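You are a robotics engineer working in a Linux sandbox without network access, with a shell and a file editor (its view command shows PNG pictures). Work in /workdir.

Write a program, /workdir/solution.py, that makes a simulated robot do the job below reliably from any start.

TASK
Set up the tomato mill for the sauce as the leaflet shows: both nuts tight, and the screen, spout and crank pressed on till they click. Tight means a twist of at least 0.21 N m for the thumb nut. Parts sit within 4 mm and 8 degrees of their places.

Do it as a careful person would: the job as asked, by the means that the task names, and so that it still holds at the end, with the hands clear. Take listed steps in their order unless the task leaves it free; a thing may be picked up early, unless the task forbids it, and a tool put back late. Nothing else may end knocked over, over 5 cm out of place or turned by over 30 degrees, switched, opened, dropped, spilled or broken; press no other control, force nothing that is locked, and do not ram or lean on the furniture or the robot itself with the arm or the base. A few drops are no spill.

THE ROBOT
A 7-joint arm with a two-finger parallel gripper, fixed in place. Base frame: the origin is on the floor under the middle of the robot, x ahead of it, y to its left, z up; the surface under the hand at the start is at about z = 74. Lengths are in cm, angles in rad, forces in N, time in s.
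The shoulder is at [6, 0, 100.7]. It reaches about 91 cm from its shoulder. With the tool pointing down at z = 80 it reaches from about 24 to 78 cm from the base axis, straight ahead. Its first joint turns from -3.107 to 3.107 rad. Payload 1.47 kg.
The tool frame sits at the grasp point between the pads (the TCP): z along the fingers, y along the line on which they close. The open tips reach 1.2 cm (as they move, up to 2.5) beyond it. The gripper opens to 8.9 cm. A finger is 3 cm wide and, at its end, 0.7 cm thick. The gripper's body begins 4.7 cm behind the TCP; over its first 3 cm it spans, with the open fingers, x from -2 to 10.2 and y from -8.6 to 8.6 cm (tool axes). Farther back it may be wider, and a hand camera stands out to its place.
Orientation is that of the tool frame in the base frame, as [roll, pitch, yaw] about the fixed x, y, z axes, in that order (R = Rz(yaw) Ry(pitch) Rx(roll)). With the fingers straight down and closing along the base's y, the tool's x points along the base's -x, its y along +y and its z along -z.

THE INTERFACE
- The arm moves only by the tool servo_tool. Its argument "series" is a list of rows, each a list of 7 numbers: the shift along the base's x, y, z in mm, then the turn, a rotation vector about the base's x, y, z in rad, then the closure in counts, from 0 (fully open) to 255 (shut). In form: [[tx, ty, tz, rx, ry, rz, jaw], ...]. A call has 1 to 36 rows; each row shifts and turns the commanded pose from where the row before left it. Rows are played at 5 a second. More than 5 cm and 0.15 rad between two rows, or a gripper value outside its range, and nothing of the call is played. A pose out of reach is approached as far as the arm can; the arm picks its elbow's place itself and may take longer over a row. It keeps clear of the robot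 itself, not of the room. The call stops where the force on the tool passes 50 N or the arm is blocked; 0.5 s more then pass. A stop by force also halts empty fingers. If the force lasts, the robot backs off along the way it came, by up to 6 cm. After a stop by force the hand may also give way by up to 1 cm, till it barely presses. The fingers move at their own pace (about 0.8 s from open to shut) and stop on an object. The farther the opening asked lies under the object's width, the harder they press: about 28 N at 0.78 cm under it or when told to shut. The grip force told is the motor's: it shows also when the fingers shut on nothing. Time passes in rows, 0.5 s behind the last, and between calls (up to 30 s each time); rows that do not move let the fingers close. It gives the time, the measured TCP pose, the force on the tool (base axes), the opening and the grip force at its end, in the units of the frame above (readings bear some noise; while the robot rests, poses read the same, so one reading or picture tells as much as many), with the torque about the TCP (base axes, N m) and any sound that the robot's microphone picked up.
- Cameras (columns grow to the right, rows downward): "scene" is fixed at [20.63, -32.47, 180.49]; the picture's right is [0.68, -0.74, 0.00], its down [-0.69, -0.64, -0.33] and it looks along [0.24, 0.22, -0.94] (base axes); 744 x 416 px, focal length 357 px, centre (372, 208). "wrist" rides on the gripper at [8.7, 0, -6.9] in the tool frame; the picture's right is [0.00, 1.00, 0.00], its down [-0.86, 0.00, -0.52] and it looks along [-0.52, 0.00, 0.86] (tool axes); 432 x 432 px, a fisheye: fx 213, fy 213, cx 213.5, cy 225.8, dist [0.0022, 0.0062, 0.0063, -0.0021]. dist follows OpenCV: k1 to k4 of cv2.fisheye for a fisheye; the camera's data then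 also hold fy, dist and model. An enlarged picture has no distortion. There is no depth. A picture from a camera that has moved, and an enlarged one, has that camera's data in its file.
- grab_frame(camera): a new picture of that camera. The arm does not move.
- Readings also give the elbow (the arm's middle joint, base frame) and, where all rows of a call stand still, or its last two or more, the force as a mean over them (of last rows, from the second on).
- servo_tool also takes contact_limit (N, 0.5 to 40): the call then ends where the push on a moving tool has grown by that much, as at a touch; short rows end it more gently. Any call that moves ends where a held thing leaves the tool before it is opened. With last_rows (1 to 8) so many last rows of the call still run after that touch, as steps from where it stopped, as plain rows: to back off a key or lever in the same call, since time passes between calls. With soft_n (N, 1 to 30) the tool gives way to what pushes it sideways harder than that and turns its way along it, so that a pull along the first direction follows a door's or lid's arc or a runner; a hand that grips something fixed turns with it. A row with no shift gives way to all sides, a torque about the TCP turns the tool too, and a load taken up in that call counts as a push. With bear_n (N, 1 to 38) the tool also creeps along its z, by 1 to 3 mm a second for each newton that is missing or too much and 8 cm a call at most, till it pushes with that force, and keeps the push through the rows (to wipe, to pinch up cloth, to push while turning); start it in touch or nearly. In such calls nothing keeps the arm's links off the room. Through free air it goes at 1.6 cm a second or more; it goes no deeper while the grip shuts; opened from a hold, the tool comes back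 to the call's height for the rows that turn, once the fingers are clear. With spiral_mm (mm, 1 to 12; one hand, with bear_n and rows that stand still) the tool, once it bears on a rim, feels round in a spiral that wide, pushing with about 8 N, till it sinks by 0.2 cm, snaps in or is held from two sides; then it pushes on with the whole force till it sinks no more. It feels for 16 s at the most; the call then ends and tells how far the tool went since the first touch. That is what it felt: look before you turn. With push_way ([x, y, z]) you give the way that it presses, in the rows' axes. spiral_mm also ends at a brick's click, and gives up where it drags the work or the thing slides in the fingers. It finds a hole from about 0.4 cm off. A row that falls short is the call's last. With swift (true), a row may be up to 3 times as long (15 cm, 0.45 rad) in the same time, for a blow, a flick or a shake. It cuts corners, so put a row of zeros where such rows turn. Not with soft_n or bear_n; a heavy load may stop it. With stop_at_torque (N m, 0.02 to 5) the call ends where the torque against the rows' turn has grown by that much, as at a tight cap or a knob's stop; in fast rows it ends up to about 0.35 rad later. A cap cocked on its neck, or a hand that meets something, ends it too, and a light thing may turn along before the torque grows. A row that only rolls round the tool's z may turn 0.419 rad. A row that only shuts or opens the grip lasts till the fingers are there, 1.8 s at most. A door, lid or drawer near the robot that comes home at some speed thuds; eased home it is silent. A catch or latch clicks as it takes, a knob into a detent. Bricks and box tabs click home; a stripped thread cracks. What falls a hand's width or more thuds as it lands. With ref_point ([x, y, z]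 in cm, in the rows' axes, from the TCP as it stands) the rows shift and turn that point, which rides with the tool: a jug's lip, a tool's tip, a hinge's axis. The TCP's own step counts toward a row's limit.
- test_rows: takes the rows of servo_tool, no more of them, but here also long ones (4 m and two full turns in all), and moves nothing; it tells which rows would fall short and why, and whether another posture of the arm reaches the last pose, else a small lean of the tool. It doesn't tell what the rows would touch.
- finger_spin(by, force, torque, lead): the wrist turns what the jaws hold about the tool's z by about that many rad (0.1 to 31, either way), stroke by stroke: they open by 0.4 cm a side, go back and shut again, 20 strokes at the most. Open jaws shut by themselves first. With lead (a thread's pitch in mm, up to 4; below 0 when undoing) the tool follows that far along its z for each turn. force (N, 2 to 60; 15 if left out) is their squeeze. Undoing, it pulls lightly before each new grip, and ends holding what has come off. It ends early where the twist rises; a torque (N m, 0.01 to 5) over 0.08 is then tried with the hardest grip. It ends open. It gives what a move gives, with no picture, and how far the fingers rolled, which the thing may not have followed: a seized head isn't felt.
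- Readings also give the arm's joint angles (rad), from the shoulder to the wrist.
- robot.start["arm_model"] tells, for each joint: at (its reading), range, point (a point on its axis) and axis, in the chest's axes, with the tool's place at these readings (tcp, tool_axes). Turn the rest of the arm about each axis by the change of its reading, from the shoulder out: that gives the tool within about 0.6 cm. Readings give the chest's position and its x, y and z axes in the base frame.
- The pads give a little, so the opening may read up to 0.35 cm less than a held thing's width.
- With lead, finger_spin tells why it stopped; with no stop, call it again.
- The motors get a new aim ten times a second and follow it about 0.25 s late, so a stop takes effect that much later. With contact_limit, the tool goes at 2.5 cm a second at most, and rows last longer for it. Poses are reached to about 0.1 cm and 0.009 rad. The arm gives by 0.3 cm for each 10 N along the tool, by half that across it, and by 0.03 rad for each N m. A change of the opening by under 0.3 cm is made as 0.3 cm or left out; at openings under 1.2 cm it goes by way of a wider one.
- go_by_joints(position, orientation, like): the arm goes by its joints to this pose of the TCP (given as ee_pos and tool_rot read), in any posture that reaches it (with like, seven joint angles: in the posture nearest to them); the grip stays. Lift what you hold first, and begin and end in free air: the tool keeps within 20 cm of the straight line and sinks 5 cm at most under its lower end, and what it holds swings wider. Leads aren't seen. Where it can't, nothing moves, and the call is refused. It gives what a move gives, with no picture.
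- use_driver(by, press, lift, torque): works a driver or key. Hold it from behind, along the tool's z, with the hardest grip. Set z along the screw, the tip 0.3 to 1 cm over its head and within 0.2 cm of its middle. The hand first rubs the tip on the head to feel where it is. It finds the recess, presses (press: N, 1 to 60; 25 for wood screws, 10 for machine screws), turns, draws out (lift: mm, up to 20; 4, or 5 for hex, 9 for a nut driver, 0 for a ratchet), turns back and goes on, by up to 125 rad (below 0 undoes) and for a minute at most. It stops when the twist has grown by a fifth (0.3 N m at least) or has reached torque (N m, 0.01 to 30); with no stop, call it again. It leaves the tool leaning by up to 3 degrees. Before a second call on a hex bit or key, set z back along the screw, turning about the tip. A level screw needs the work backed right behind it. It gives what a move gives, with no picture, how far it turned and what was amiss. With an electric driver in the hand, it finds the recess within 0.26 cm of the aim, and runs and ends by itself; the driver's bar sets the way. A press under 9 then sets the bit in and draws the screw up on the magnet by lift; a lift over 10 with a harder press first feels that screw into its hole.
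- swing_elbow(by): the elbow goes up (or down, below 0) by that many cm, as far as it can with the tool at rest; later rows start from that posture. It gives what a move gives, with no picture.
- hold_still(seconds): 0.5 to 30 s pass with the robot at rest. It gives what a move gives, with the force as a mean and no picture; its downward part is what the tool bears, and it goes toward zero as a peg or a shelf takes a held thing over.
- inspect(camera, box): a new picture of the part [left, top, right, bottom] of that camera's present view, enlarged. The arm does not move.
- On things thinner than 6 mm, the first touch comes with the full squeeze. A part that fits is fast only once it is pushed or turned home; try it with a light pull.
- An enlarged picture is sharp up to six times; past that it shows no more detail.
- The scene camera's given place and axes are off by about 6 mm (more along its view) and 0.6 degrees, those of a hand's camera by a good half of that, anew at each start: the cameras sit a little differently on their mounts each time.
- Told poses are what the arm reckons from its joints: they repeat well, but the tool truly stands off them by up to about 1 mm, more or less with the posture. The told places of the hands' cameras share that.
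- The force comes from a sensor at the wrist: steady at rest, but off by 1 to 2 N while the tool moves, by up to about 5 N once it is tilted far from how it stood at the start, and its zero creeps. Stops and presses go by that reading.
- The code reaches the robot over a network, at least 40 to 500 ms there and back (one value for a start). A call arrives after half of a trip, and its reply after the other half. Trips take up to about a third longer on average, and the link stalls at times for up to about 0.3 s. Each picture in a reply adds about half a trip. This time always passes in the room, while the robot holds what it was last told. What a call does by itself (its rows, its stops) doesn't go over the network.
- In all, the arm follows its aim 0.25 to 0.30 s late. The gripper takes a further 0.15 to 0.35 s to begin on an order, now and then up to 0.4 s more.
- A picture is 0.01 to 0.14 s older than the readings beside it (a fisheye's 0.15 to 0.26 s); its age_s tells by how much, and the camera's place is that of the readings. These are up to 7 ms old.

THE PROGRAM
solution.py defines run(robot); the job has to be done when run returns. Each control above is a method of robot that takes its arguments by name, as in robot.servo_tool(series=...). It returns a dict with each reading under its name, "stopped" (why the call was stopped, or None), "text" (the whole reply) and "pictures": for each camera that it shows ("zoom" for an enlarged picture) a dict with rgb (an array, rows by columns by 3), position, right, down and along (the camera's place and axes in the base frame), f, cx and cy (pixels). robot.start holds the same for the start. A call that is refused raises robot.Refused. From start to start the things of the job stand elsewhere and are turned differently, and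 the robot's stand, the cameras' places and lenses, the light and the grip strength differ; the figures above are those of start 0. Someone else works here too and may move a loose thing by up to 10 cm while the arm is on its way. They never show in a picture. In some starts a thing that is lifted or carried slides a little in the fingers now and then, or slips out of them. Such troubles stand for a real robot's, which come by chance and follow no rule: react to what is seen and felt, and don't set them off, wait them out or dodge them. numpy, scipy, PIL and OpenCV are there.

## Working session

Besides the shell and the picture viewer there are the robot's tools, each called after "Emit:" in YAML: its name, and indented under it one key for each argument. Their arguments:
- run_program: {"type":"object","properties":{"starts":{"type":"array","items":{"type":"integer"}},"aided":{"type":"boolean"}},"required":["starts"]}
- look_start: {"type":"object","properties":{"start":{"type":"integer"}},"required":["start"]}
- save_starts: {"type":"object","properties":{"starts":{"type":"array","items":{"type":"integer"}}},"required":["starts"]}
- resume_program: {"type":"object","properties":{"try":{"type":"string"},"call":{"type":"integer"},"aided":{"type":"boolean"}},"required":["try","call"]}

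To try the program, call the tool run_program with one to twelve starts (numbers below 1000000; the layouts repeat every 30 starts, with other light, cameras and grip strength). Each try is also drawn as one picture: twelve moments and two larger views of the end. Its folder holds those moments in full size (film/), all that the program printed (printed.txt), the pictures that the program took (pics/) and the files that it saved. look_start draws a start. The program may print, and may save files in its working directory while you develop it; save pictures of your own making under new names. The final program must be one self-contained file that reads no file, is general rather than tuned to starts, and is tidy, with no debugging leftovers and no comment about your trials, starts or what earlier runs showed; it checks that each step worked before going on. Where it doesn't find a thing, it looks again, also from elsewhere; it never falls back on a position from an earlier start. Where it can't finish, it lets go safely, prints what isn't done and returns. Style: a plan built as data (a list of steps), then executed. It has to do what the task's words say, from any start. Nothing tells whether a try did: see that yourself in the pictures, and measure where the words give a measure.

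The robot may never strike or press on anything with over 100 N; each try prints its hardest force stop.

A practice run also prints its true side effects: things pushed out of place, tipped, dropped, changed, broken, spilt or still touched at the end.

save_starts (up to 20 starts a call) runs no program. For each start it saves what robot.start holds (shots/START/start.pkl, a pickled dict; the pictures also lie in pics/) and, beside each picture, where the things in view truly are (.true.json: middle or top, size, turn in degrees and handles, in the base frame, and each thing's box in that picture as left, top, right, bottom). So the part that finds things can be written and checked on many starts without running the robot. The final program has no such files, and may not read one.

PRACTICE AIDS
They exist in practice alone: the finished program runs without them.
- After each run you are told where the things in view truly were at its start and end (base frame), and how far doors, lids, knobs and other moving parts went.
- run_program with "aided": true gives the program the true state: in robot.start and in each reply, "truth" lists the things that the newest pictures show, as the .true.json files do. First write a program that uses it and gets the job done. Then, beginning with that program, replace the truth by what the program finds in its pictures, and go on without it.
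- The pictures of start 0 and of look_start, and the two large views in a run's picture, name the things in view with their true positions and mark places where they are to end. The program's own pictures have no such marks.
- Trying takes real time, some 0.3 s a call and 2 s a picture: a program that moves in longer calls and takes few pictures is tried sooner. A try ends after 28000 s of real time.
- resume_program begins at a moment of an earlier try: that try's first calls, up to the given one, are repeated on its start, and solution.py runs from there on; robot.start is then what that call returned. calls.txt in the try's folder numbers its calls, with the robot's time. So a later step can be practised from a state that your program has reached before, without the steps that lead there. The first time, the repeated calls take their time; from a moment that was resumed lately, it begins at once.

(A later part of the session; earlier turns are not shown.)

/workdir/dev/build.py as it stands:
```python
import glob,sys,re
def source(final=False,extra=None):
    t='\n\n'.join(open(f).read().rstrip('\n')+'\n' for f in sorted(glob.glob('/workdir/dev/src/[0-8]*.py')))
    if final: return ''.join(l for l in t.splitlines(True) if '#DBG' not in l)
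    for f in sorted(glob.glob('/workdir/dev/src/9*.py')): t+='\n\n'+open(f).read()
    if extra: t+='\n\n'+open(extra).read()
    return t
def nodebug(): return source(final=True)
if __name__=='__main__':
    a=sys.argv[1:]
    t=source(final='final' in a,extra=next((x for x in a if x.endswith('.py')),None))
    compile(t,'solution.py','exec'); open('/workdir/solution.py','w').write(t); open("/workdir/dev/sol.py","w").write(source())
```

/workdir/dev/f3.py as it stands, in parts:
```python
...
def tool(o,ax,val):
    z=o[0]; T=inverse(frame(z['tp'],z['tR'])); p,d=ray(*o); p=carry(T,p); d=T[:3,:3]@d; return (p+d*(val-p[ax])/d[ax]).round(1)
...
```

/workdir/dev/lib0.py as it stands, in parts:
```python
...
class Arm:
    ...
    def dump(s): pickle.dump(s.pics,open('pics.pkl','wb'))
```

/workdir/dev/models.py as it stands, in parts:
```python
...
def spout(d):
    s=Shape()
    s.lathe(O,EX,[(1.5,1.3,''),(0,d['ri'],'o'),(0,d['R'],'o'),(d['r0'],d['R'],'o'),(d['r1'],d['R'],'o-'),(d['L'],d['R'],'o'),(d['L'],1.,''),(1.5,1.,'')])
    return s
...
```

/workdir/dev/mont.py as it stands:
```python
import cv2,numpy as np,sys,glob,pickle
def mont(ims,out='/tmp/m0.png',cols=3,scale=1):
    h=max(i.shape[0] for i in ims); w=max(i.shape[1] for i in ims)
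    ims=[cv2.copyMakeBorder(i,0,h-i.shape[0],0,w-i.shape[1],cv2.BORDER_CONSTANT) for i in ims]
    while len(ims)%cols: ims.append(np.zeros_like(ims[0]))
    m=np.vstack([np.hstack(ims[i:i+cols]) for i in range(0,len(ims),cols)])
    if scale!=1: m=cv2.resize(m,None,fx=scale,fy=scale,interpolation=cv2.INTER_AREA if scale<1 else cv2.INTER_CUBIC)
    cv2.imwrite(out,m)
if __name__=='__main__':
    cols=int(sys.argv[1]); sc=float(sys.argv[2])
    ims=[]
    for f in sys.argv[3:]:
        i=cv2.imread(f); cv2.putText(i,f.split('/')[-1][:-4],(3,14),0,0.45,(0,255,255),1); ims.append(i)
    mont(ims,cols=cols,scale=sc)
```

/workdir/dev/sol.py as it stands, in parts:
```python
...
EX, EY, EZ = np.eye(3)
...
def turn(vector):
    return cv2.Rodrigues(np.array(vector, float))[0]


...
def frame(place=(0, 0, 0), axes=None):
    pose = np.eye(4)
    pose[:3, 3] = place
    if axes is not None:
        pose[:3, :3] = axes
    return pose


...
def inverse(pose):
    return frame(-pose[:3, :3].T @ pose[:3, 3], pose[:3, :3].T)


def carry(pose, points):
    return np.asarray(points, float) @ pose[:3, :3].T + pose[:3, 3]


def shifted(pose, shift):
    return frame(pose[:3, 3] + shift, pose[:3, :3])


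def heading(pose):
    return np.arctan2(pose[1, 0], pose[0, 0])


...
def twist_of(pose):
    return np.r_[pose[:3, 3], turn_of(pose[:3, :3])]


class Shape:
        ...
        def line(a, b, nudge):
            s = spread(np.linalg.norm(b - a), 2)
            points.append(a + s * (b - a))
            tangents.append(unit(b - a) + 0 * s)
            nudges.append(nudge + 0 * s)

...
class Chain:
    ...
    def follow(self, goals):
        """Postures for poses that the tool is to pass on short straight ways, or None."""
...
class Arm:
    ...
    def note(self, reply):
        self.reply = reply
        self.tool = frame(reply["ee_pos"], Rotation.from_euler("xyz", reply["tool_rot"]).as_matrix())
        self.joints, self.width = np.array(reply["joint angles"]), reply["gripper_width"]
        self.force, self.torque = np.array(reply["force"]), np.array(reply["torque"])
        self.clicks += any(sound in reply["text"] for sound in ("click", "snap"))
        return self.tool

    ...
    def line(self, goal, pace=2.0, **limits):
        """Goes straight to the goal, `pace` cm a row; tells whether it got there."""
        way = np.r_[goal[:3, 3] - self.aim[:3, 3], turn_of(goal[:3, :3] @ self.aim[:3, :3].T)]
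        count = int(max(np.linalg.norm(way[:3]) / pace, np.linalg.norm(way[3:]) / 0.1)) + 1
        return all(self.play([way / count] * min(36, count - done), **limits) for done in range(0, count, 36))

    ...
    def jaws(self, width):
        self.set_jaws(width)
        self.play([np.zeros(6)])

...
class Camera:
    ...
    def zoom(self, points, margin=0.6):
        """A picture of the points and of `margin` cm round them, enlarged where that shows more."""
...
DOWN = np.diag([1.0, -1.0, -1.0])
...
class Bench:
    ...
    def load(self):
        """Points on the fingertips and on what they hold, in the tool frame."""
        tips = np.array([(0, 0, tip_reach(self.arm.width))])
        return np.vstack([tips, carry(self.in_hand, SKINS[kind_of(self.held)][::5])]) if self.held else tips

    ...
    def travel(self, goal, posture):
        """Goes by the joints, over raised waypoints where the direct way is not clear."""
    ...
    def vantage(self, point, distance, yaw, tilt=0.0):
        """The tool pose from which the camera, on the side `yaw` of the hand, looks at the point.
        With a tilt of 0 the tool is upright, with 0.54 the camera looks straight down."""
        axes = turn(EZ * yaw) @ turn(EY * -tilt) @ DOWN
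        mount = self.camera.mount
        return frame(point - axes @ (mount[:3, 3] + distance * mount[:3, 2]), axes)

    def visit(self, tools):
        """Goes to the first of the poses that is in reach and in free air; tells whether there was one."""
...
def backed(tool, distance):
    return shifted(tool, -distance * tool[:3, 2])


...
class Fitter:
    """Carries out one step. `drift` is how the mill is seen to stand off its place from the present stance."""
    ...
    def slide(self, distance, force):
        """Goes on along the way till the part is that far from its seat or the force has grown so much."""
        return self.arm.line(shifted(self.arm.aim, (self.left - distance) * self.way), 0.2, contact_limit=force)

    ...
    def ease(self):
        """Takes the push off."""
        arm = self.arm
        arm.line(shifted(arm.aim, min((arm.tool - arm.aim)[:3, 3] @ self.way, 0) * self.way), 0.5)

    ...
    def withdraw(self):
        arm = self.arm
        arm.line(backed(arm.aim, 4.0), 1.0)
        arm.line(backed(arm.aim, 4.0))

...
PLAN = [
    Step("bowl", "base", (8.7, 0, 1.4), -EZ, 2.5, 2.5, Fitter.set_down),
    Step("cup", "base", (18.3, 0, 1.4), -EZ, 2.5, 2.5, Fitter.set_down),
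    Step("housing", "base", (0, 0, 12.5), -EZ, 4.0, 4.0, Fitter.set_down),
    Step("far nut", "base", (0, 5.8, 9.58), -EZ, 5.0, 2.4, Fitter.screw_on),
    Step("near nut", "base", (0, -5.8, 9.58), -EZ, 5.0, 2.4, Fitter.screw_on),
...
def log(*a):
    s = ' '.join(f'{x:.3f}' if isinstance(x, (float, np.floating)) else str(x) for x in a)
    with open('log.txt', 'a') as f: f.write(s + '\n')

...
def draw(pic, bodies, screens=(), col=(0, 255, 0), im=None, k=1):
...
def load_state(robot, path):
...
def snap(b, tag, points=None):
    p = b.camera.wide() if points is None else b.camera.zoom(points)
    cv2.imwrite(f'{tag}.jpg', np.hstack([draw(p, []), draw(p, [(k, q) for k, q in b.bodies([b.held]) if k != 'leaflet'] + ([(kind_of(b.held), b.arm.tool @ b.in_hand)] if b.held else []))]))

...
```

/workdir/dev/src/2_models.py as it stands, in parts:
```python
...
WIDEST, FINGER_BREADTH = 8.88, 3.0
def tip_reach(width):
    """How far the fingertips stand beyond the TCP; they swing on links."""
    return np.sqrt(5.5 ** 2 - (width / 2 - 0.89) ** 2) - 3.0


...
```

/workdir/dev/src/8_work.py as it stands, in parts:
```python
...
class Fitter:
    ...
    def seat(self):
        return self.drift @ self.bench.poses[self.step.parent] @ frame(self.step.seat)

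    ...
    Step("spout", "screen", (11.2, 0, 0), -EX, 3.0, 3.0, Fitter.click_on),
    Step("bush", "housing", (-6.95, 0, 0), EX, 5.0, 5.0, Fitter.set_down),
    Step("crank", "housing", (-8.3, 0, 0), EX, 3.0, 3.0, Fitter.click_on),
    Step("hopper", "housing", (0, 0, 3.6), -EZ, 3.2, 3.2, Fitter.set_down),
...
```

```bash
cd /workdir/runs/024_start0; /workdir/dev/lg log.txt | grep -v -E "hold_|go_by" | cut -c1-170 | sed -E 's/ T \[[^]]*\]//'
```

```text
 #397 servo t910 [-0.66 2.46 -0.] CL5 [54.12 0.75 87.38] F [-0.6 -0.3 -2.7] w 6.56 heard: snap | stopped in row 13: TOUCH
 #398 servo t911 [54.12 0.75 87.38] F [1.7 1. -5.2] w 6.56 
 #399 servo t914 [54.12 0.76 87.38] F [-0.5 -0.3 0.1] w 7.60 
 #400 servo t916 [-0.01 0.02 4.] [54.09 0.69 91.34] F [-0.6 -0.3 0.4] w 7.60 
 #401 servo t918 [-0.01 0.02 4.] [54.13 0.74 95.34] F [-0.6 -0.3 0.] w 7.60 
 #402 servo t919 [54.15 0.72 95.35] F [-0.5 -0.3 0.1] w 8.88 
 fit1 bowl+cup+housing+nut+nut+worm share 0.81 [-0.09 0.07 0.02] yaw -0.0 moved [-0.01 0.06 -0.01] [-0.02 0.03 -0.01] 0.2s
 fit2 screen share 0.77 [53.63 2.3 86.53] yaw -75.0 moved [-0.01 0.01 0.] [0. 0.16 -0.04] 0.1s
CHECK screen 0.767 [-0.01 0.01 0. -0. 0. -0.]
== state 7 at call 404
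== step spout
 #406 servo t925 [63.64 -41.38 88.99] F [-0.5 -0.4 0.2] w 8.88 
 fit3 spout share 0.84 [63.68 -38.6 78.96] yaw -72.5 moved [0.02 -0.15 0.01] [-0. 0.03 0.] 0.1s
 #408 servo t927 [0.24 0.05 -3.85] [63.9 -41.26 85.12] F [-0.5 -0.4 0.2] w 5.00 
 #409 servo t929 [0.43 0.14 -4.48] CL6 [64.31 -41.07 80.64] F [-0.6 -0.3 0.4] w 5.00 
 #410 servo t931 [64.35 -41.06 80.69] F [0.3 -0.6 1.3] w 3.52 
 #411 servo t933 [-0.07 -0.02 1.5] [64.24 -41.16 82.08] F [-0.4 -0.5 0.1] w 3.52 
 #412 servo t934 [-0.21 -0.07 4.49] [64. -41.25 86.6] F [-0.5 -1. -0.1] w 3.52 
== state 7a at call 412
 fit4 spout share 0.78 [57.3 -11.47 86.49] yaw -74.9 moved [-0.03 0.03 0.] [-0.01 -0.1 0.07] 0.1s
 fit5 bowl+cup+housing+nut+nut+worm+screen share 0.70 [-0.01 0.05 0.04] yaw 0.0 moved [-0.02 0.03 0.05] [0.01 -0.01 0.] 0.3s
 #419 servo t942 [0.02 0.01 0.05] [58.06 -13.94 88.22] F [-0.2 -0.4 0.1] w 3.52 
== state 7b at call 420
 #421 servo t948 [-0.85 3.17 0.01] CL5 [57.3 -11.03 88.31] F [0. -1.1 0.1] w 3.52 heard: snap | stopped in row 17: TOUCH
 #422 servo t948 [57.3 -11.03 88.31] F [-0.2 -0.8 0.1] w 3.52 
 #423 servo t950 [57.31 -11.03 88.31] F [-0.2 -0.6 0.4] w 4.52 
 #424 servo t951 [-0. -0.01 4.] [57.37 -11.04 92.32] F [-0.5 -0.4 0.2] w 4.52 
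 #425 servo t953 [-0. -0.01 4.] [57.31 -11.04 96.26] F [-0.6 -0.4 0.1] w 4.52 
 #426 servo t954 [57.34 -11.04 96.26] F [-0.6 -0.3 0.3] w 8.88 
 fit6 bowl+cup+housing+nut+nut+worm+screen share 0.78 [0. 0. -0.01] yaw -0.0 moved [0.01 0.02 -0.05] [-0.05 0. -0.01] 0.3s
 fit7 spout share 0.73 [56.55 -8.55 86.56] yaw -75.0 moved [-0.01 -0. 0.05] [-0. -0.05 0.01] 0.1s
CHECK spout 0.729 [-0.01 -0. 0.05 -0.1 -0. 0.]
== state 8 at call 428
== step bush
 #431 servo t963 [38. 29.07 88.99] F [-0.5 -0.4 0.3] w 8.88 
 fit8 bush share 0.84 [38.67 28.58 76.91] yaw -37.0 moved [0.04 0.06 0.] [0. 0.14 -0.08] 0.1s
 #433 servo t965 [0.08 0.01 -5.51] [38.03 29.06 83.45] F [-0.3 -0.2 0.4] w 3.64 
 #434 servo t968 [-0.01 0.01 -4.5] CL6 [38.05 29.05 78.99] F [-0.6 -0.3 0.4] w 3.64 
 #435 servo t969 [38.03 29.05 78.97] F [-0.5 -0.5 0.7] w 2.20 
 #436 servo t971 [0. -0. 1.5] [38.03 29.05 80.45] F [-0.5 -0.6 0.] w 2.20 
 #437 servo t972 [0. -0. 4.5] [38.03 29.07 84.96] F [-0.3 -0.5 -0.2] w 2.20 
== state 8a at call 437
 fit9 bush share 0.73 [49.93 16.4 86.5] yaw -75.0 moved [-0.04 0.09 -0.] [-0.05 0.2 -0.08] 0.1s
 fit10 bowl+cup+housing+nut+nut+worm+screen+spout share 0.53 [0.01 0.43 0.05] yaw -0.3 moved [0.14 0.08 0.02] [0.03 0.04 -0.34] 0.3s
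 #442 servo t977 [0.08 0.1 0.03] [49.99 17.36 88.53] F [-0.5 -0.5 0.3] w 2.20 
== state 8b at call 443
 #444 servo t984 [1.36 -5.2 -0.] CL5 [51.23 12.46 88.59] F [-1. 3.1 0.2] w 2.20 
 #445 servo t986 [51.27 12.25 88.57] F [-0.5 -0.3 0.4] w 3.28 
 #446 servo t988 [0.38 0.13 3.98] [51.69 12.42 92.62] F [-0.4 -0.6 0.3] w 3.28 
 #447 servo t989 [0.38 0.13 3.98] [52.08 12.5 96.59] F [-0.6 -0.4 0.4] w 3.28 
 #448 servo t991 [52.09 12.51 96.57] F [-0.5 -0.4 0.4] w 8.84 
 fit11 bowl+cup+housing+nut+nut+worm+screen+spout share 0.76 [-0.17 0.13 0.18] yaw -0.1 moved [-0.03 -0.03 0.] [-0.03 0.13 0.25] 0.4s
 fit12 bush share 0.76 [51.26 11.71 86.5] yaw -75.1 moved [-0.04 0.02 -0.04] [0. 0.2 0.03] 0.1s
CHECK bush 0.758 [-0.04 0.02 -0.04 -0.1 0. 0.]
== state 9 at call 450
== step crank
 #452 servo t996 [38.73 39.33 88.98] F [0. -0.7 0.2] w 8.84 
 fit13 crank share 0.73 [36.82 34.12 76.99] yaw -36.9 moved [0.03 -0.13 0.01] [0.17 0.04 0.04] 0.1s
 #454 servo t998 [-3.21 -4.33 -7.03] [35.61 34.98 81.98] F [-0.2 -0.6 0.2] w 1.64 
 #455 servo t1001 [-1.61 -2.14 -3.62] CL6 [33.9 32.8 78.32] F [-0.4 -0.5 0.] w 1.64 
 #456 servo t1002 [33.9 32.8 78.32] F [-0.5 -0.6 0.2] w 0.68 
 #457 servo t1004 [0.28 0.38 1.42] [34.23 33.17 79.75] F [-0.3 -0.5 -0.4] w 0.72 
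 #458 servo t1006 [0.85 1.13 4.27] [35.03 34.28 84.05] F [-0.4 -0.6 -0.6] w 0.72 
== state 9a at call 458
 fit14 crank share 0.85 [50.03 15.63 86.61] yaw -75.0 moved [0.02 0.16 -0.15] [0.08 0.19 0.15] 0.1s
 fit15 bowl+cup+housing+nut+nut+worm+screen+spout+bush share 0.77 [-0.01 0.04 0.02] yaw 0.1 moved [0.06 -0.04 -0.01] [0.1 0.05 0.07] 0.3s
 #466 servo t1018 [0.11 0.14 -0.1] [48.44 17.02 83.59] F [-0.4 -0.4 -0.4] w 0.72 
== state 9b at call 467
 #468 servo t1023 [0.84 -3.11 -0.] CL5 [49.27 14.01 83.61] F [-0.4 0.3 -0.3] w 0.72 
 #469 servo t1024 [0.05 -0.19 -0.] [49.34 13.81 83.58] F [-0.2 0.2 -0.2] w 0.72 
 #470 servo t1025 [0.05 -0.19 -0.] [49.36 13.58 83.58] F [-0.8 0.4 -0.3] w 0.72 
 #471 servo t1026 [49.37 13.58 83.58] F [-0.8 0.5 -0.5] w 0.72 
 #472 servo t1027 [49.38 13.58 83.59] F [-0.4 -0.3 0.3] w 1.72 
 #473 servo t1029 [-3.07 -0.84 2.42] [46.32 12.79 86.05] F [-0.3 -0.5 0.] w 1.72 
 #474 servo t1030 [-3.07 -0.84 2.42] [43.29 12.01 88.46] F [-0.2 -0.6 0.3] w 1.72 
 #475 servo t1032 [43.23 11.97 88.47] F [-0.4 -0.4 0.1] w 0.00 
 #480 servo t1042 [0.01 0.01 -6.] CL5 [49.7 16.87 87.19] F [-0.4 -0.6 0.5] w 0.00 
 #481 servo t1044 [0.43 -1.61 -0.] CL8 [50.09 15.75 87.3] F [-2.1 6.4 0.3] w 0.00 
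 #482 servo t1045 [-0.12 0.43 0.] [50.1 15.76 87.3] F [-1.9 1.4 0.5] w 0.00 
 #483 servo t1046 [-0.21 0.77 0.] [49.9 16.45 87.29] F [-0.4 -0.6 0.3] w 0.00 
 #484 servo t1048 [-0.01 -0.01 4.] [49.86 16.49 91.24] F [-0.6 -0.7 0.2] w 0.00 
 #485 servo t1049 [-0.01 -0.01 4.] [49.88 16.53 95.26] F [-0.5 -0.4 0.2] w 0.00 
```

```bash
cd /workdir/dev; cat > x2.py <<'E'
def run(robot):
    b = load_state(robot, '/workdir/runs/024_start0/state_9b.pkl'); arm = b.arm
    arm.robot.n = 482
    arm.aim = arm.note(robot.start).copy(); arm.counts = 255
    b.held = None
    f = Fitter(b, PLAN[9]); H = b.poses['housing']
    for i in range(14):
        arm.line(shifted(arm.aim, 0.2 * f.way))
        log('x', carry(inverse(H), arm.tool[:3, 3]), arm.force @ f.way)
        if -arm.force @ f.way > 38 or f.clicked: break
    f.ease()
    arm.line(shifted(arm.aim, -1.2 * f.way)); f.withdraw(); arm.jaws(WIDEST)
    b.poses['crank'] = H @ frame((-7.7, 0, 0)); b.mill.append('crank')
    pt = carry(H, (-7, 0, 0))
    b.visit([b.vantage(pt, 22, heading(H) + s, -0.1) for s in (-np.pi/2, np.pi/2)])
    snap(b, 'a', carry(H, [(-12, 0, 0), (-3, 0, 0)]))
    pt = carry(H, (0, 0, 0))
    b.visit([b.vantage(pt, 25, heading(H) + s, 0.54) for s in (0, np.pi)])
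    snap(b, 'b', carry(H, [(-11, 0, 0), (3, 0, 0)]))
E
python3 build.py x2.py
```

```text
(no output)
```

Emit:
resume_program:
  try: "024_start0"
  call: 482

```text
start 0: the program ran to its end; ended at 1077 s after 25 calls; force stops 0; side effects: none; picture: runs/025_start0/film.png
truly, at the start (base frame, cm): mill housing middle [62.0, 32.5, 78.3], turned -45.0 degrees; mill worm middle [70.4, -31.2, 79.0], turned -20.0 degrees; spacer bush middle [38.6, 28.5, 77.0], turned -49.0 degrees; hopper middle [48.6, -42.0, 77.7], turned -75.0 degrees; tomato pusher middle [45.5, -8.2, 79.4], turned -68.0 degrees; pulp bowl middle [35.5, 4.4, 76.5], turned 66.0 degrees; skin cup middle [46.3, 21.4, 76.5], turned -98.0 degrees; thumb nut middle [43.5, -16.5, 75.0], turned -101.0 degrees; thumb nut middle [39.3, 17.8, 75.0], turned 63.0 degrees; cone screen middle [60.8, -29.2, 79.1], turned 81.0 degrees; skin spout middle [64.4, -40.6, 79.0], turned 96.0 degrees; mill crank middle [31.8, 33.7, 77.1], turned 53.0 degrees; crank rest middle [33.7, 32.2, 75.2], turned -37.0 degrees
truly, at the end (base frame, cm): mill housing middle [52.7, 6.0, 87.4], turned 39.0 degrees; mill worm middle [53.6, 2.6, 86.5], turned -162.0 degrees; spacer bush middle [51.2, 11.6, 86.5], turned 12.0 degrees; hopper middle [48.6, -42.0, 77.7], turned -75.0 degrees; tomato pusher middle [45.5, -8.2, 79.4], turned -68.0 degrees; pulp bowl middle [55.3, -3.5, 77.9], turned 51.0 degrees; skin cup middle [57.8, -12.9, 77.9], turned -173.0 degrees; thumb nut middle [58.5, 6.4, 84.7], turned -78.0 degrees; thumb nut middle [47.3, 3.3, 84.7], turned -131.0 degrees; cone screen middle [55.3, -3.8, 86.6], turned 19.0 degrees; skin spout middle [57.2, -10.6, 86.6], turned -165.0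 degrees; mill crank middle [50.0, 15.8, 82.8], turned 99.0 degrees; leaflet middle [84.8, 6.1, 87.3], turned -75.0 degrees; crank rest middle [33.7, 32.3, 75.2], turned -37.0 degrees
```

```bash
cd /workdir/runs/025_start0; /workdir/dev/lg log.txt | grep -E "^x|heard|stopped" | cut -c1-200; python3 /workdir/dev/mont.py 1 1.6 a.jpg b.jpg
```

```text
x [-11.23 0.06 0.79] -3.627
x [-11.23 0.05 0.79] -6.996
x [-11.22 0.05 0.8] -8.799
x [-11.22 0.04 0.8] -11.826
x [-11.22 0.04 0.8] -15.027
x [-11.22 0.04 0.8] -18.228
x [-11.21 0.04 0.8] -19.693
x [-11.21 0.03 0.8] -22.656
x [-11.21 0.03 0.8] -26.051
x [-11.2 0.02 0.81] -29.252
x [-11.2 0.02 0.81] -31.222
x [-11.2 0.05 0.78] -34.527
x [-11.2 0.05 0.78] -37.703
x [-11.21 0.04 0.79] -39.873
```

View /tmp/m0.png

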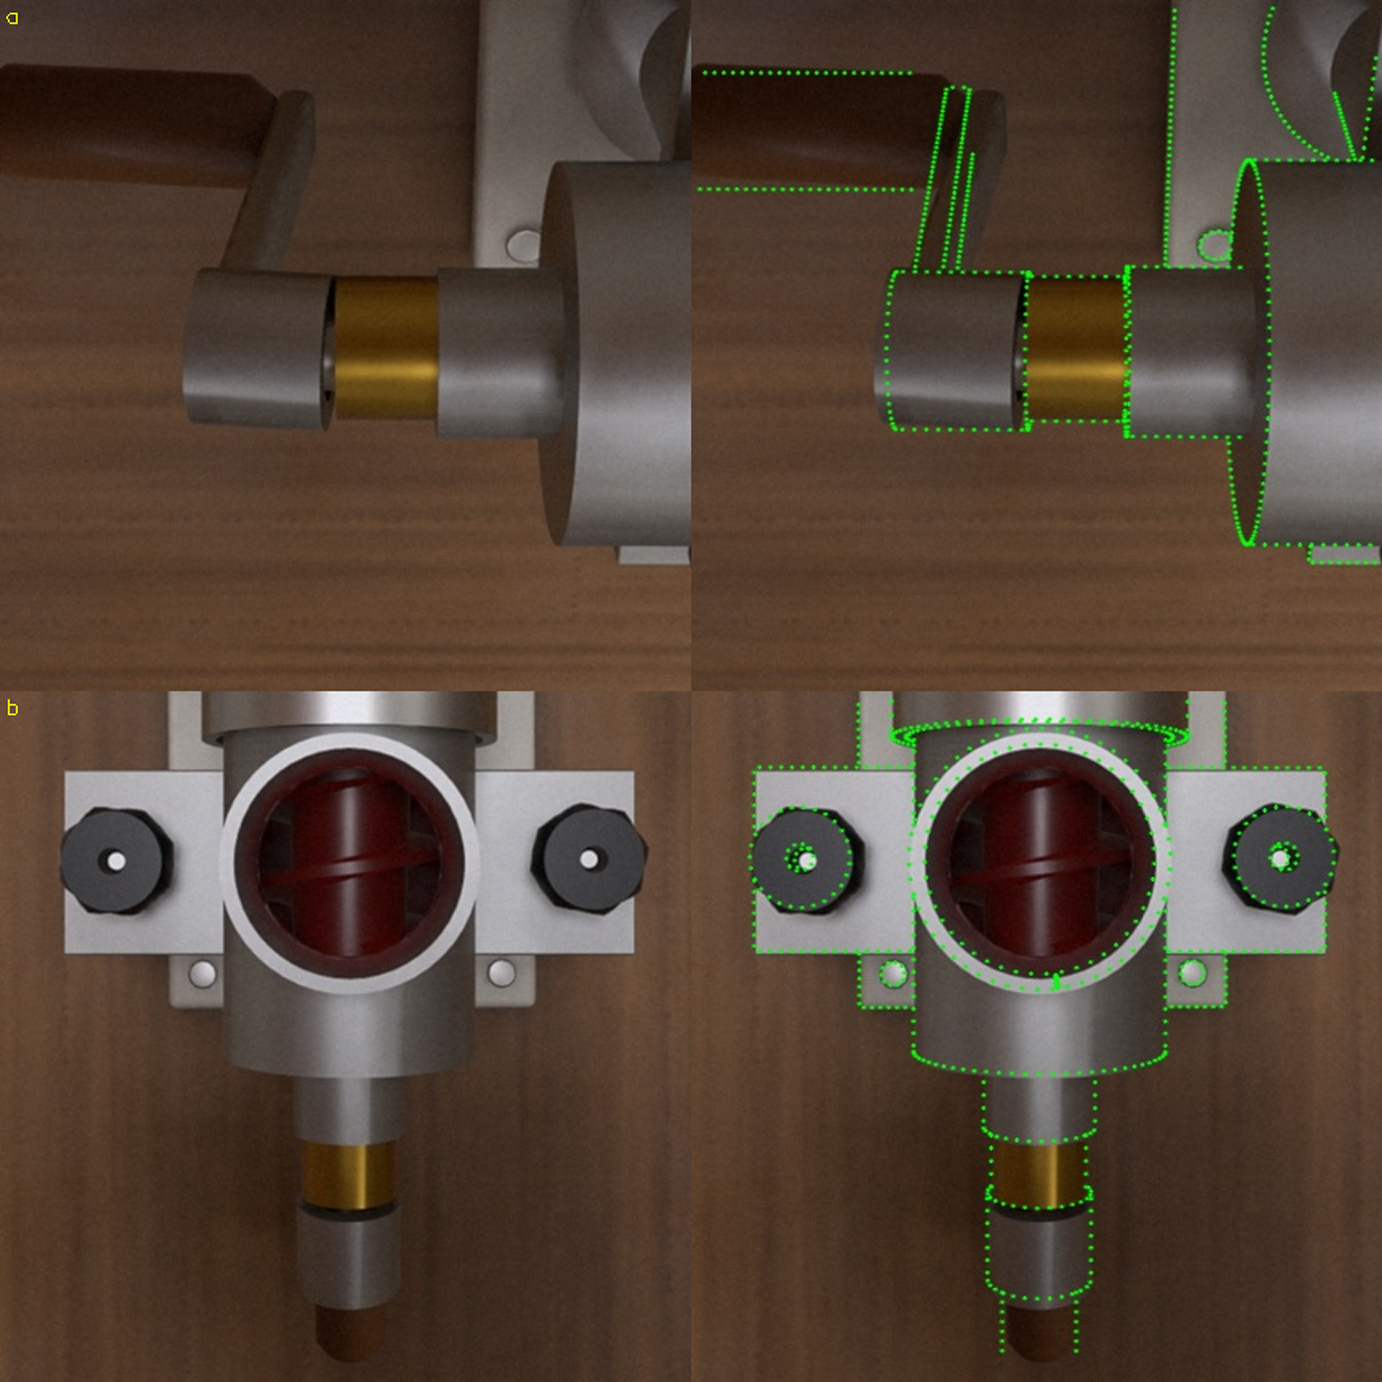

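```bash
cd /workdir/dev
cat > x2.py <<'E'
def run(robot):
    b = load_state(robot, '/workdir/runs/024_start0/state_8.pkl'); arm = b.arm
    H = b.poses['housing']; L = b.poses['leaflet']
    for i, (x, y) in enumerate([(-8.4, 4.5), (4.2, 4.5), (0, 14), (8.4, 14)]):
        pt = carry(L, (x, y, 0))
        b.visit([b.vantage(pt, d, heading(H) - np.pi/2, t) for d in (24, 28, 32) for t in (1.3, 1.1, .9, .7)])
        p = b.camera.zoom(carry(L, [(x - 4, y - 4, 0), (x + 4, y + 4, 0)]), 0); cv2.imwrite(f'l{i}.jpg', draw(p, []), [1, 97])
        pickle.dump((p.pose, p.focus, p.centre, L), open(f'l{i}.pkl', 'wb'))
    tool = H @ frame((-12.3, 0, tip_reach(0) - 1.2), DOWN @ turn(EZ * np.pi))
    arm.jaws(0)
    b.travel(backed(tool, 8), arm.chain.follow([backed(tool, 8)])[0])
    arm.line(tool, 0.5, contact_limit=5)
    way = H[:3, 0]
    for i in range(18):
        arm.line(shifted(arm.aim, 0.2 * way))
        log('x', carry(inverse(H), arm.tool[:3, 3]), arm.force @ way)
        if -arm.force @ way > 8: break
    arm.line(tool)
E
python3 build.py x2.py
```

```text
(no output)
```

Emit:
resume_program:
  try: "024_start0"
  call: 428

```text
start 0: the program ran to its end; ended at 988 s after 26 calls; force stops 0; side effects: none; picture: runs/026_start0/film.png
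truly, at the start (base frame, cm): mill housing middle [62.0, 32.5, 78.3], turned -45.0 degrees; mill worm middle [70.4, -31.2, 79.0], turned -20.0 degrees; spacer bush middle [38.6, 28.5, 77.0], turned -49.0 degrees; hopper middle [48.6, -42.0, 77.7], turned -75.0 degrees; tomato pusher middle [45.5, -8.2, 79.4], turned -68.0 degrees; pulp bowl middle [35.5, 4.4, 76.5], turned 66.0 degrees; skin cup middle [46.3, 21.4, 76.5], turned -98.0 degrees; thumb nut middle [43.5, -16.5, 75.0], turned -101.0 degrees; thumb nut middle [39.3, 17.8, 75.0], turned 63.0 degrees; cone screen middle [60.8, -29.2, 79.1], turned 81.0 degrees; skin spout middle [64.4, -40.6, 79.0], turned 96.0 degrees; mill crank middle [31.8, 33.7, 77.1], turned 53.0 degrees; crank rest middle [33.7, 32.2, 75.2], turned -37.0 degrees
truly, at the end (base frame, cm): mill housing middle [52.7, 6.0, 87.4], turned 53.0 degrees; mill worm middle [53.9, 1.7, 86.6], turned -167.0 degrees; spacer bush middle [38.6, 28.5, 77.0], turned -49.0 degrees; hopper middle [48.6, -42.0, 77.7], turned -75.0 degrees; tomato pusher middle [45.5, -8.2, 79.4], turned -68.0 degrees; pulp bowl middle [55.3, -3.5, 77.9], turned 51.0 degrees; skin cup middle [57.8, -12.9, 77.9], turned -173.0 degrees; thumb nut middle [58.5, 6.4, 84.7], turned -78.0 degrees; thumb nut middle [47.3, 3.3, 84.7], turned -131.0 degrees; cone screen middle [55.3, -3.8, 86.6], turned 20.0 degrees; skin spout middle [57.2, -10.6, 86.6], turned -165.0 degrees; mill crank middle [31.8, 33.7, 77.1], turned 53.0 degrees; crank rest middle [33.7, 32.2, 75.2], turned -37.0 degrees; leaflet middle [84.8, 6.1, 87.3], turned -75.0 degrees
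```

```bash
cd /workdir/runs/026_start0; /workdir/dev/lg log.txt | grep -E "^x|heard|stopped" | cut -c1-200; cat > /tmp/rect.py <<'E'
exec(open('/workdir/dev/sol.py').read())
ims=[]
for i,(x,y) in enumerate([(-8.4, 4.5), (4.2, 4.5), (0, 14), (8.4, 14)]):
    pose,f,c,L=pickle.load(open(f'l{i}.pkl','rb')); im=cv2.imread(f'l{i}.jpg')
    u,v=np.meshgrid(np.linspace(x-5,x+5,800),np.linspace(y+4,y-4,640))
    P=carry(L,np.dstack([u,v,0*u])); loc=(P-pose[:3,3])@pose[:3,:3]; px=(loc[...,:2]/loc[...,2:]*f+c).astype(np.float32)
    ims.append(cv2.remap(im,px,None,cv2.INTER_CUBIC))
cv2.imwrite('/tmp/m0.png',np.vstack([np.hstack(ims[:2]),np.hstack(ims[2:])]))
E
python3 /tmp/rect.py
```

```text
x [-12.13 -0.05 1.25] 0.309
x [-11.9 -0.04 1.23] 0.257
x [-11.68 -0.04 1.23] 0.064
x [-11.43 -0.04 1.24] 0.335
x [-11.35 0.03 1.26] 0.212
x [-11.15 0. 1.25] -0.278
x [-10.91 0.05 1.24] -0.033
x [-10.75 -0.01 1.23] -0.348
x [-10.54 0.01 1.25] 0.064
x [-10.31 -0.01 1.24] -0.567
x [-10.17 -0.03 1.24] -0.489
x [-9.93 -0.03 1.25] -0.348
x [-9.72 -0.03 1.26] -0.419
x [-9.69 -0.01 1.26] -3.543
x [-9.69 -0.02 1.27] -5.816
x [-9.68 -0.02 1.27] -8.511
```

View /tmp/m0.png

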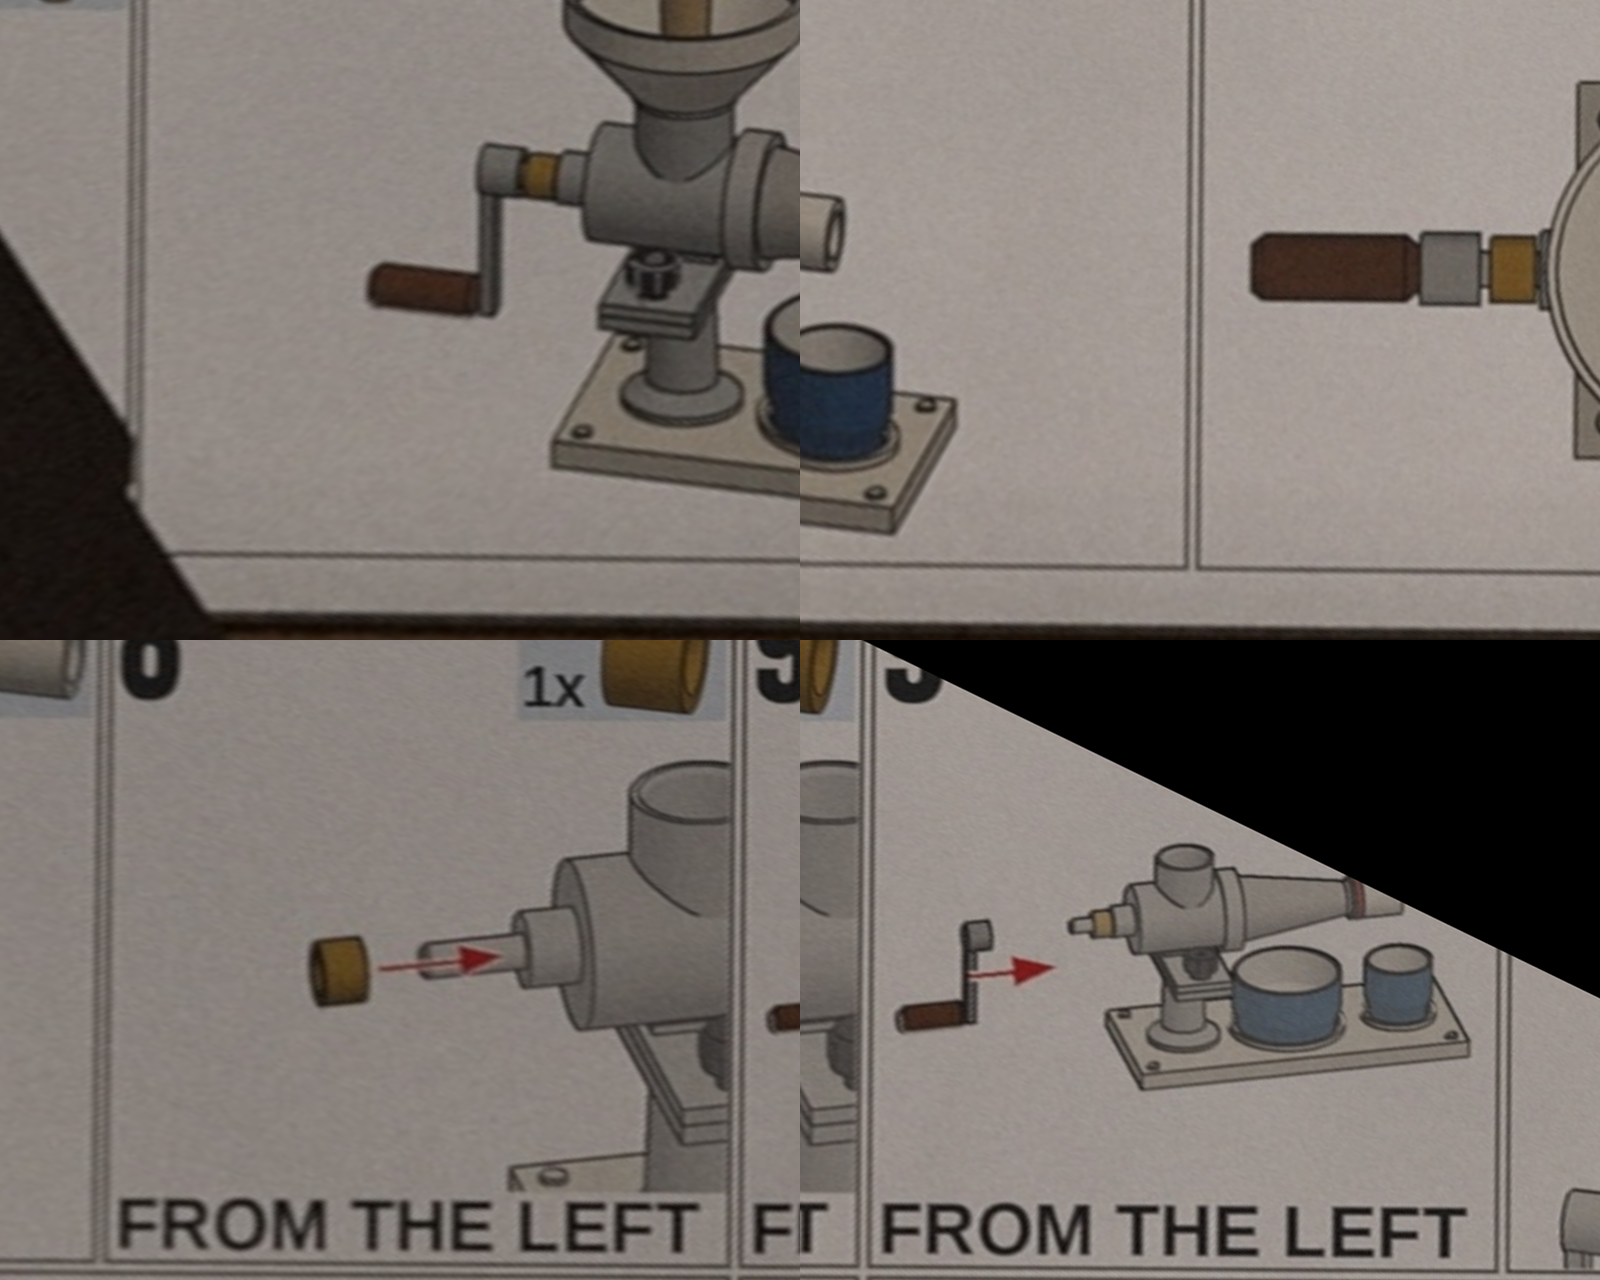

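```bash
cd /workdir/dev
cat > x2.py <<'E'
def run(robot):
    b = load_state(robot, '/workdir/runs/024_start0/state_7b.pkl'); arm = b.arm
    f = Fitter(b, PLAN[7]); f.idle = arm.force
    f.slide(0.7, 5)
    for i in range(22):
        arm.line(shifted(arm.aim, 0.07 * f.way))
        log('x', f.left, f.push, f.clicked)
        if f.push > 10 and f.clicked: break
    f.ease()
    for i in range(14):
        arm.line(shifted(arm.aim, -0.2 * f.way))
        log('x back', f.left, f.push)
        if f.left > 0.5: break
E
python3 build.py x2.py
```

```text
(no output)
```

Emit:
resume_program:
  try: "024_start0"
  call: 420

```text
start 0: the program ran to its end; ended at 972 s after 26 calls; force stops 0; side effects: mill spout is still touched; picture: runs/027_start0/film.png
truly, at the start (base frame, cm): mill housing middle [62.0, 32.5, 78.3], turned -45.0 degrees; mill worm middle [70.4, -31.2, 79.0], turned -20.0 degrees; spacer bush middle [38.6, 28.5, 77.0], turned -49.0 degrees; hopper middle [48.6, -42.0, 77.7], turned -75.0 degrees; tomato pusher middle [45.5, -8.2, 79.4], turned -68.0 degrees; pulp bowl middle [35.5, 4.4, 76.5], turned 66.0 degrees; skin cup middle [46.3, 21.4, 76.5], turned -98.0 degrees; thumb nut middle [43.5, -16.5, 75.0], turned -101.0 degrees; thumb nut middle [39.3, 17.8, 75.0], turned 63.0 degrees; cone screen middle [60.8, -29.2, 79.1], turned 81.0 degrees; skin spout middle [64.4, -40.6, 79.0], turned 96.0 degrees; mill crank middle [31.8, 33.7, 77.1], turned 53.0 degrees; crank rest middle [33.7, 32.2, 75.2], turned -37.0 degrees
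truly, at the end (base frame, cm): mill housing middle [52.7, 6.0, 87.4], turned 35.0 degrees; hopper middle [48.6, -42.0, 77.7], turned -75.0 degrees; tomato pusher middle [45.5, -8.2, 79.4], turned -68.0 degrees; skin cup middle [57.8, -12.9, 77.9], turned -173.0 degrees; thumb nut middle [58.5, 6.4, 84.7], turned -78.0 degrees; thumb nut middle [47.3, 3.3, 84.7], turned -131.0 degrees; cone screen middle [55.4, -4.5, 86.5], turned 33.0 degrees; skin spout middle [57.3, -11.3, 86.5], turned -165.0 degrees; mill crank middle [31.8, 33.7, 77.1], turned 53.0 degrees; drying rack middle [66.2, -33.0, 76.3], turned -73.0 degrees; leaflet middle [84.8, 6.1, 87.3], turned -75.0 degrees
```

```bash
cd /workdir/runs/027_start0; /workdir/dev/lg log.txt | grep -E "^x|heard|stopped" | cut -c1-200
```

```text
x 0.733 -0.007 False
x 0.563 0.308 False
x 0.502 0.115 False
x 0.502 -0.052 False
x 0.326 0.019 False
x 0.326 -0.175 False
x 0.250 -0.001 False
x 0.098 0.089 False
x 0.060 -0.123 False
x 0.051 0.315 False
x 0.027 2.422 False
x 0.027 2.448 False
 #434 servo t959 [-0.02 0.07 0.] [57.27 -11.02 88.31] F [0.6 -3.3 0.2] T [0.06 -0.06 -0.02] w 3.52 heard: snap
x -0.077 3.008 True
x -0.077 4.576 True
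x -0.077 4.409 True
x -0.074 6.322 True
x -0.076 7.755 True
x -0.076 7.851 True
x -0.076 9.765 True
x -0.077 11.364 True
x back -0.077 -2.352
 #444 servo t970 [0.05 -0.19 -0.] [57.34 -11.41 88.23] F [-0.6 -0.5 -0.7] T [-0.01 -0.1 0.01] w 3.52 heard: pop
x back 0.318 -0.005
x back 0.430 0.021
x back 0.643 -0.197
```

```bash
cd /workdir/dev
sed -i 's/(-6.95, 0, 0), EX/(-7.05, 0, 0), EX/; s/(-8.3, 0, 0), EX/(-8.2, 0, 0), EX/' src/8_work.py
cat > x2.py <<'E'
def run(robot):
    b = load_state(robot, '/workdir/runs/024_start0/state_9b.pkl'); arm = b.arm
    f = Fitter(b, PLAN[9]); f.idle = arm.force
    f.drift = frame((0.06, -0.04, -0.01))
    def lg(tag): log('x', tag, f.left, f.push, (arm.force - f.idle) @ f.seat[:3, :3], twist_of(inverse(f.seat) @ f.part).round(3).tolist(), f.clicked)
    f.slide(0.45, 5); lg('in')
    for i in range(10):
        arm.line(shifted(arm.aim, 0.15 * EZ)); lg('up')
        if -(arm.force - f.idle)[2] > 9: break
    for i in range(22):
        arm.line(shifted(arm.aim, 0.1 * f.way)); lg('on')
        if f.clicked or f.left < -0.4: break
E
python3 build.py x2.py
```

```text
(no output)
```

Emit:
resume_program:
  try: "024_start0"
  call: 467

```text
start 0: the program ran to its end; ended at 1041 s after 20 calls; force stops 0; side effects: mill crank is still touched; picture: runs/028_start0/film.png
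truly, at the start (base frame, cm): mill housing middle [62.0, 32.5, 78.3], turned -45.0 degrees; mill worm middle [70.4, -31.2, 79.0], turned -20.0 degrees; spacer bush middle [38.6, 28.5, 77.0], turned -49.0 degrees; hopper middle [48.6, -42.0, 77.7], turned -75.0 degrees; tomato pusher middle [45.5, -8.2, 79.4], turned -68.0 degrees; pulp bowl middle [35.5, 4.4, 76.5], turned 66.0 degrees; skin cup middle [46.3, 21.4, 76.5], turned -98.0 degrees; thumb nut middle [43.5, -16.5, 75.0], turned -101.0 degrees; thumb nut middle [39.3, 17.8, 75.0], turned 63.0 degrees; cone screen middle [60.8, -29.2, 79.1], turned 81.0 degrees; skin spout middle [64.4, -40.6, 79.0], turned 96.0 degrees; mill crank middle [31.8, 33.7, 77.1], turned 53.0 degrees; crank rest middle [33.7, 32.2, 75.2], turned -37.0 degrees
truly, at the end (base frame, cm): mill housing middle [52.7, 6.0, 87.4], turned 95.0 degrees; mill worm middle [53.5, 2.9, 86.5], turned -159.0 degrees; spacer bush middle [51.2, 11.7, 86.6], turned -103.0 degrees; hopper middle [48.6, -42.0, 77.7], turned -75.0 degrees; tomato pusher middle [45.5, -8.2, 79.4], turned -68.0 degrees; pulp bowl middle [55.3, -3.5, 77.9], turned 51.0 degrees; skin cup middle [57.8, -12.9, 77.9], turned -173.0 degrees; thumb nut middle [58.5, 6.4, 84.7], turned -78.0 degrees; thumb nut middle [47.3, 3.3, 84.7], turned -131.0 degrees; cone screen middle [55.3, -3.8, 86.6], turned 27.0 degrees; skin spout middle [57.2, -10.6, 86.6], turned -165.0 degrees; mill crank middle [49.9, 16.2, 83.3], turned -44.0 degrees; crank rest middle [33.7, 32.3, 75.2], turned -37.0 degrees; leaflet middle [84.8, 6.1, 87.3], turned -75.0 degrees
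```

```bash
cd /workdir/runs/028_start0; /workdir/dev/lg log.txt | grep -E "^x|heard|stopped" | cut -c1-200
```

```text
x in 0.488 -0.026 [0.03 0.1 -0.] [-0.488, -0.03, 0.036, -0.0, 0.005, 0.0] False
x up 0.531 -0.271 [0.27 0.24 -0.3] [-0.531, -0.039, 0.106, -0.0, 0.005, 0.0] False
x up 0.537 -0.147 [0.15 0.16 -2.9] [-0.537, -0.025, 0.199, -0.004, 0.006, -0.0] False
x up 0.543 -0.234 [0.23 -0.29 -5.9] [-0.543, -0.02, 0.206, -0.004, 0.008, 0.001] False
x up 0.550 -0.101 [0.1 -0.79 -12.3] [-0.55, -0.011, 0.215, -0.009, 0.01, 0.002] False
x on 0.545 1.641 [-1.64 -1.89 -14.19] [-0.545, 0.003, 0.218, -0.007, 0.01, 0.002] False
x on 0.542 3.302 [-3.3 -1.13 -14.29] [-0.542, 0.007, 0.219, -0.008, 0.009, 0.005] False
x on 0.525 4.553 [-4.55 -1.94 -14.19] [-0.525, 0.011, 0.212, -0.007, 0.008, 0.006] False
x on 0.506 5.926 [-5.93 -2.81 -14.19] [-0.506, 0.019, 0.212, -0.007, 0.008, 0.008] False
x on 0.353 5.415 [-5.42 -1.29 -14.39] [-0.353, 0.009, 0.202, -0.007, 0.008, 0.008] False
x on 0.249 5.196 [-5.2 -1.25 -14.69] [-0.249, 0.018, 0.189, -0.009, 0.008, 0.008] False
x on 0.224 6.284 [-6.28 -1.06 -14.39] [-0.224, 0.008, 0.193, -0.007, 0.007, 0.01] False
x on 0.039 4.991 [-4.99 -2.03 -14.39] [-0.039, 0.033, 0.201, -0.007, 0.008, 0.011] False
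x on 0.023 6.169 [-6.17 -1.4 -14.69] [-0.023, 0.025, 0.204, -0.007, 0.007, 0.01] False
x on -0.027 7.394 [-7.39 -2.11 -14.29] [0.027, 0.035, 0.184, -0.007, 0.007, 0.012] False
x on -0.134 6.428 [-6.43 -2.37 -14.59] [0.134, 0.035, 0.184, -0.007, 0.007, 0.01] False
x on -0.253 6.814 [-6.81 -2.26 -14.19] [0.253, 0.013, 0.184, -0.007, 0.007, 0.01] False
x on -0.262 7.858 [-7.86 -2.29 -14.29] [0.262, 0.022, 0.185, -0.007, 0.006, 0.011] False
x on -0.274 9.467 [-9.47 -1.34 -14.39] [0.274, 0.024, 0.186, -0.007, 0.005, 0.015] False
 #487 servo t1041 [0.03 -0.1 0.] [49.3 13.75 83.78] F [-4.6 8.7 -15.3] T [0.09 0.15 0.1] w 0.72 heard: snap
x on -0.355 9.886 [-9.89 -1.75 -14.89] [0.355, 0.015, 0.139, -0.007, 0.009, 0.015] True
```

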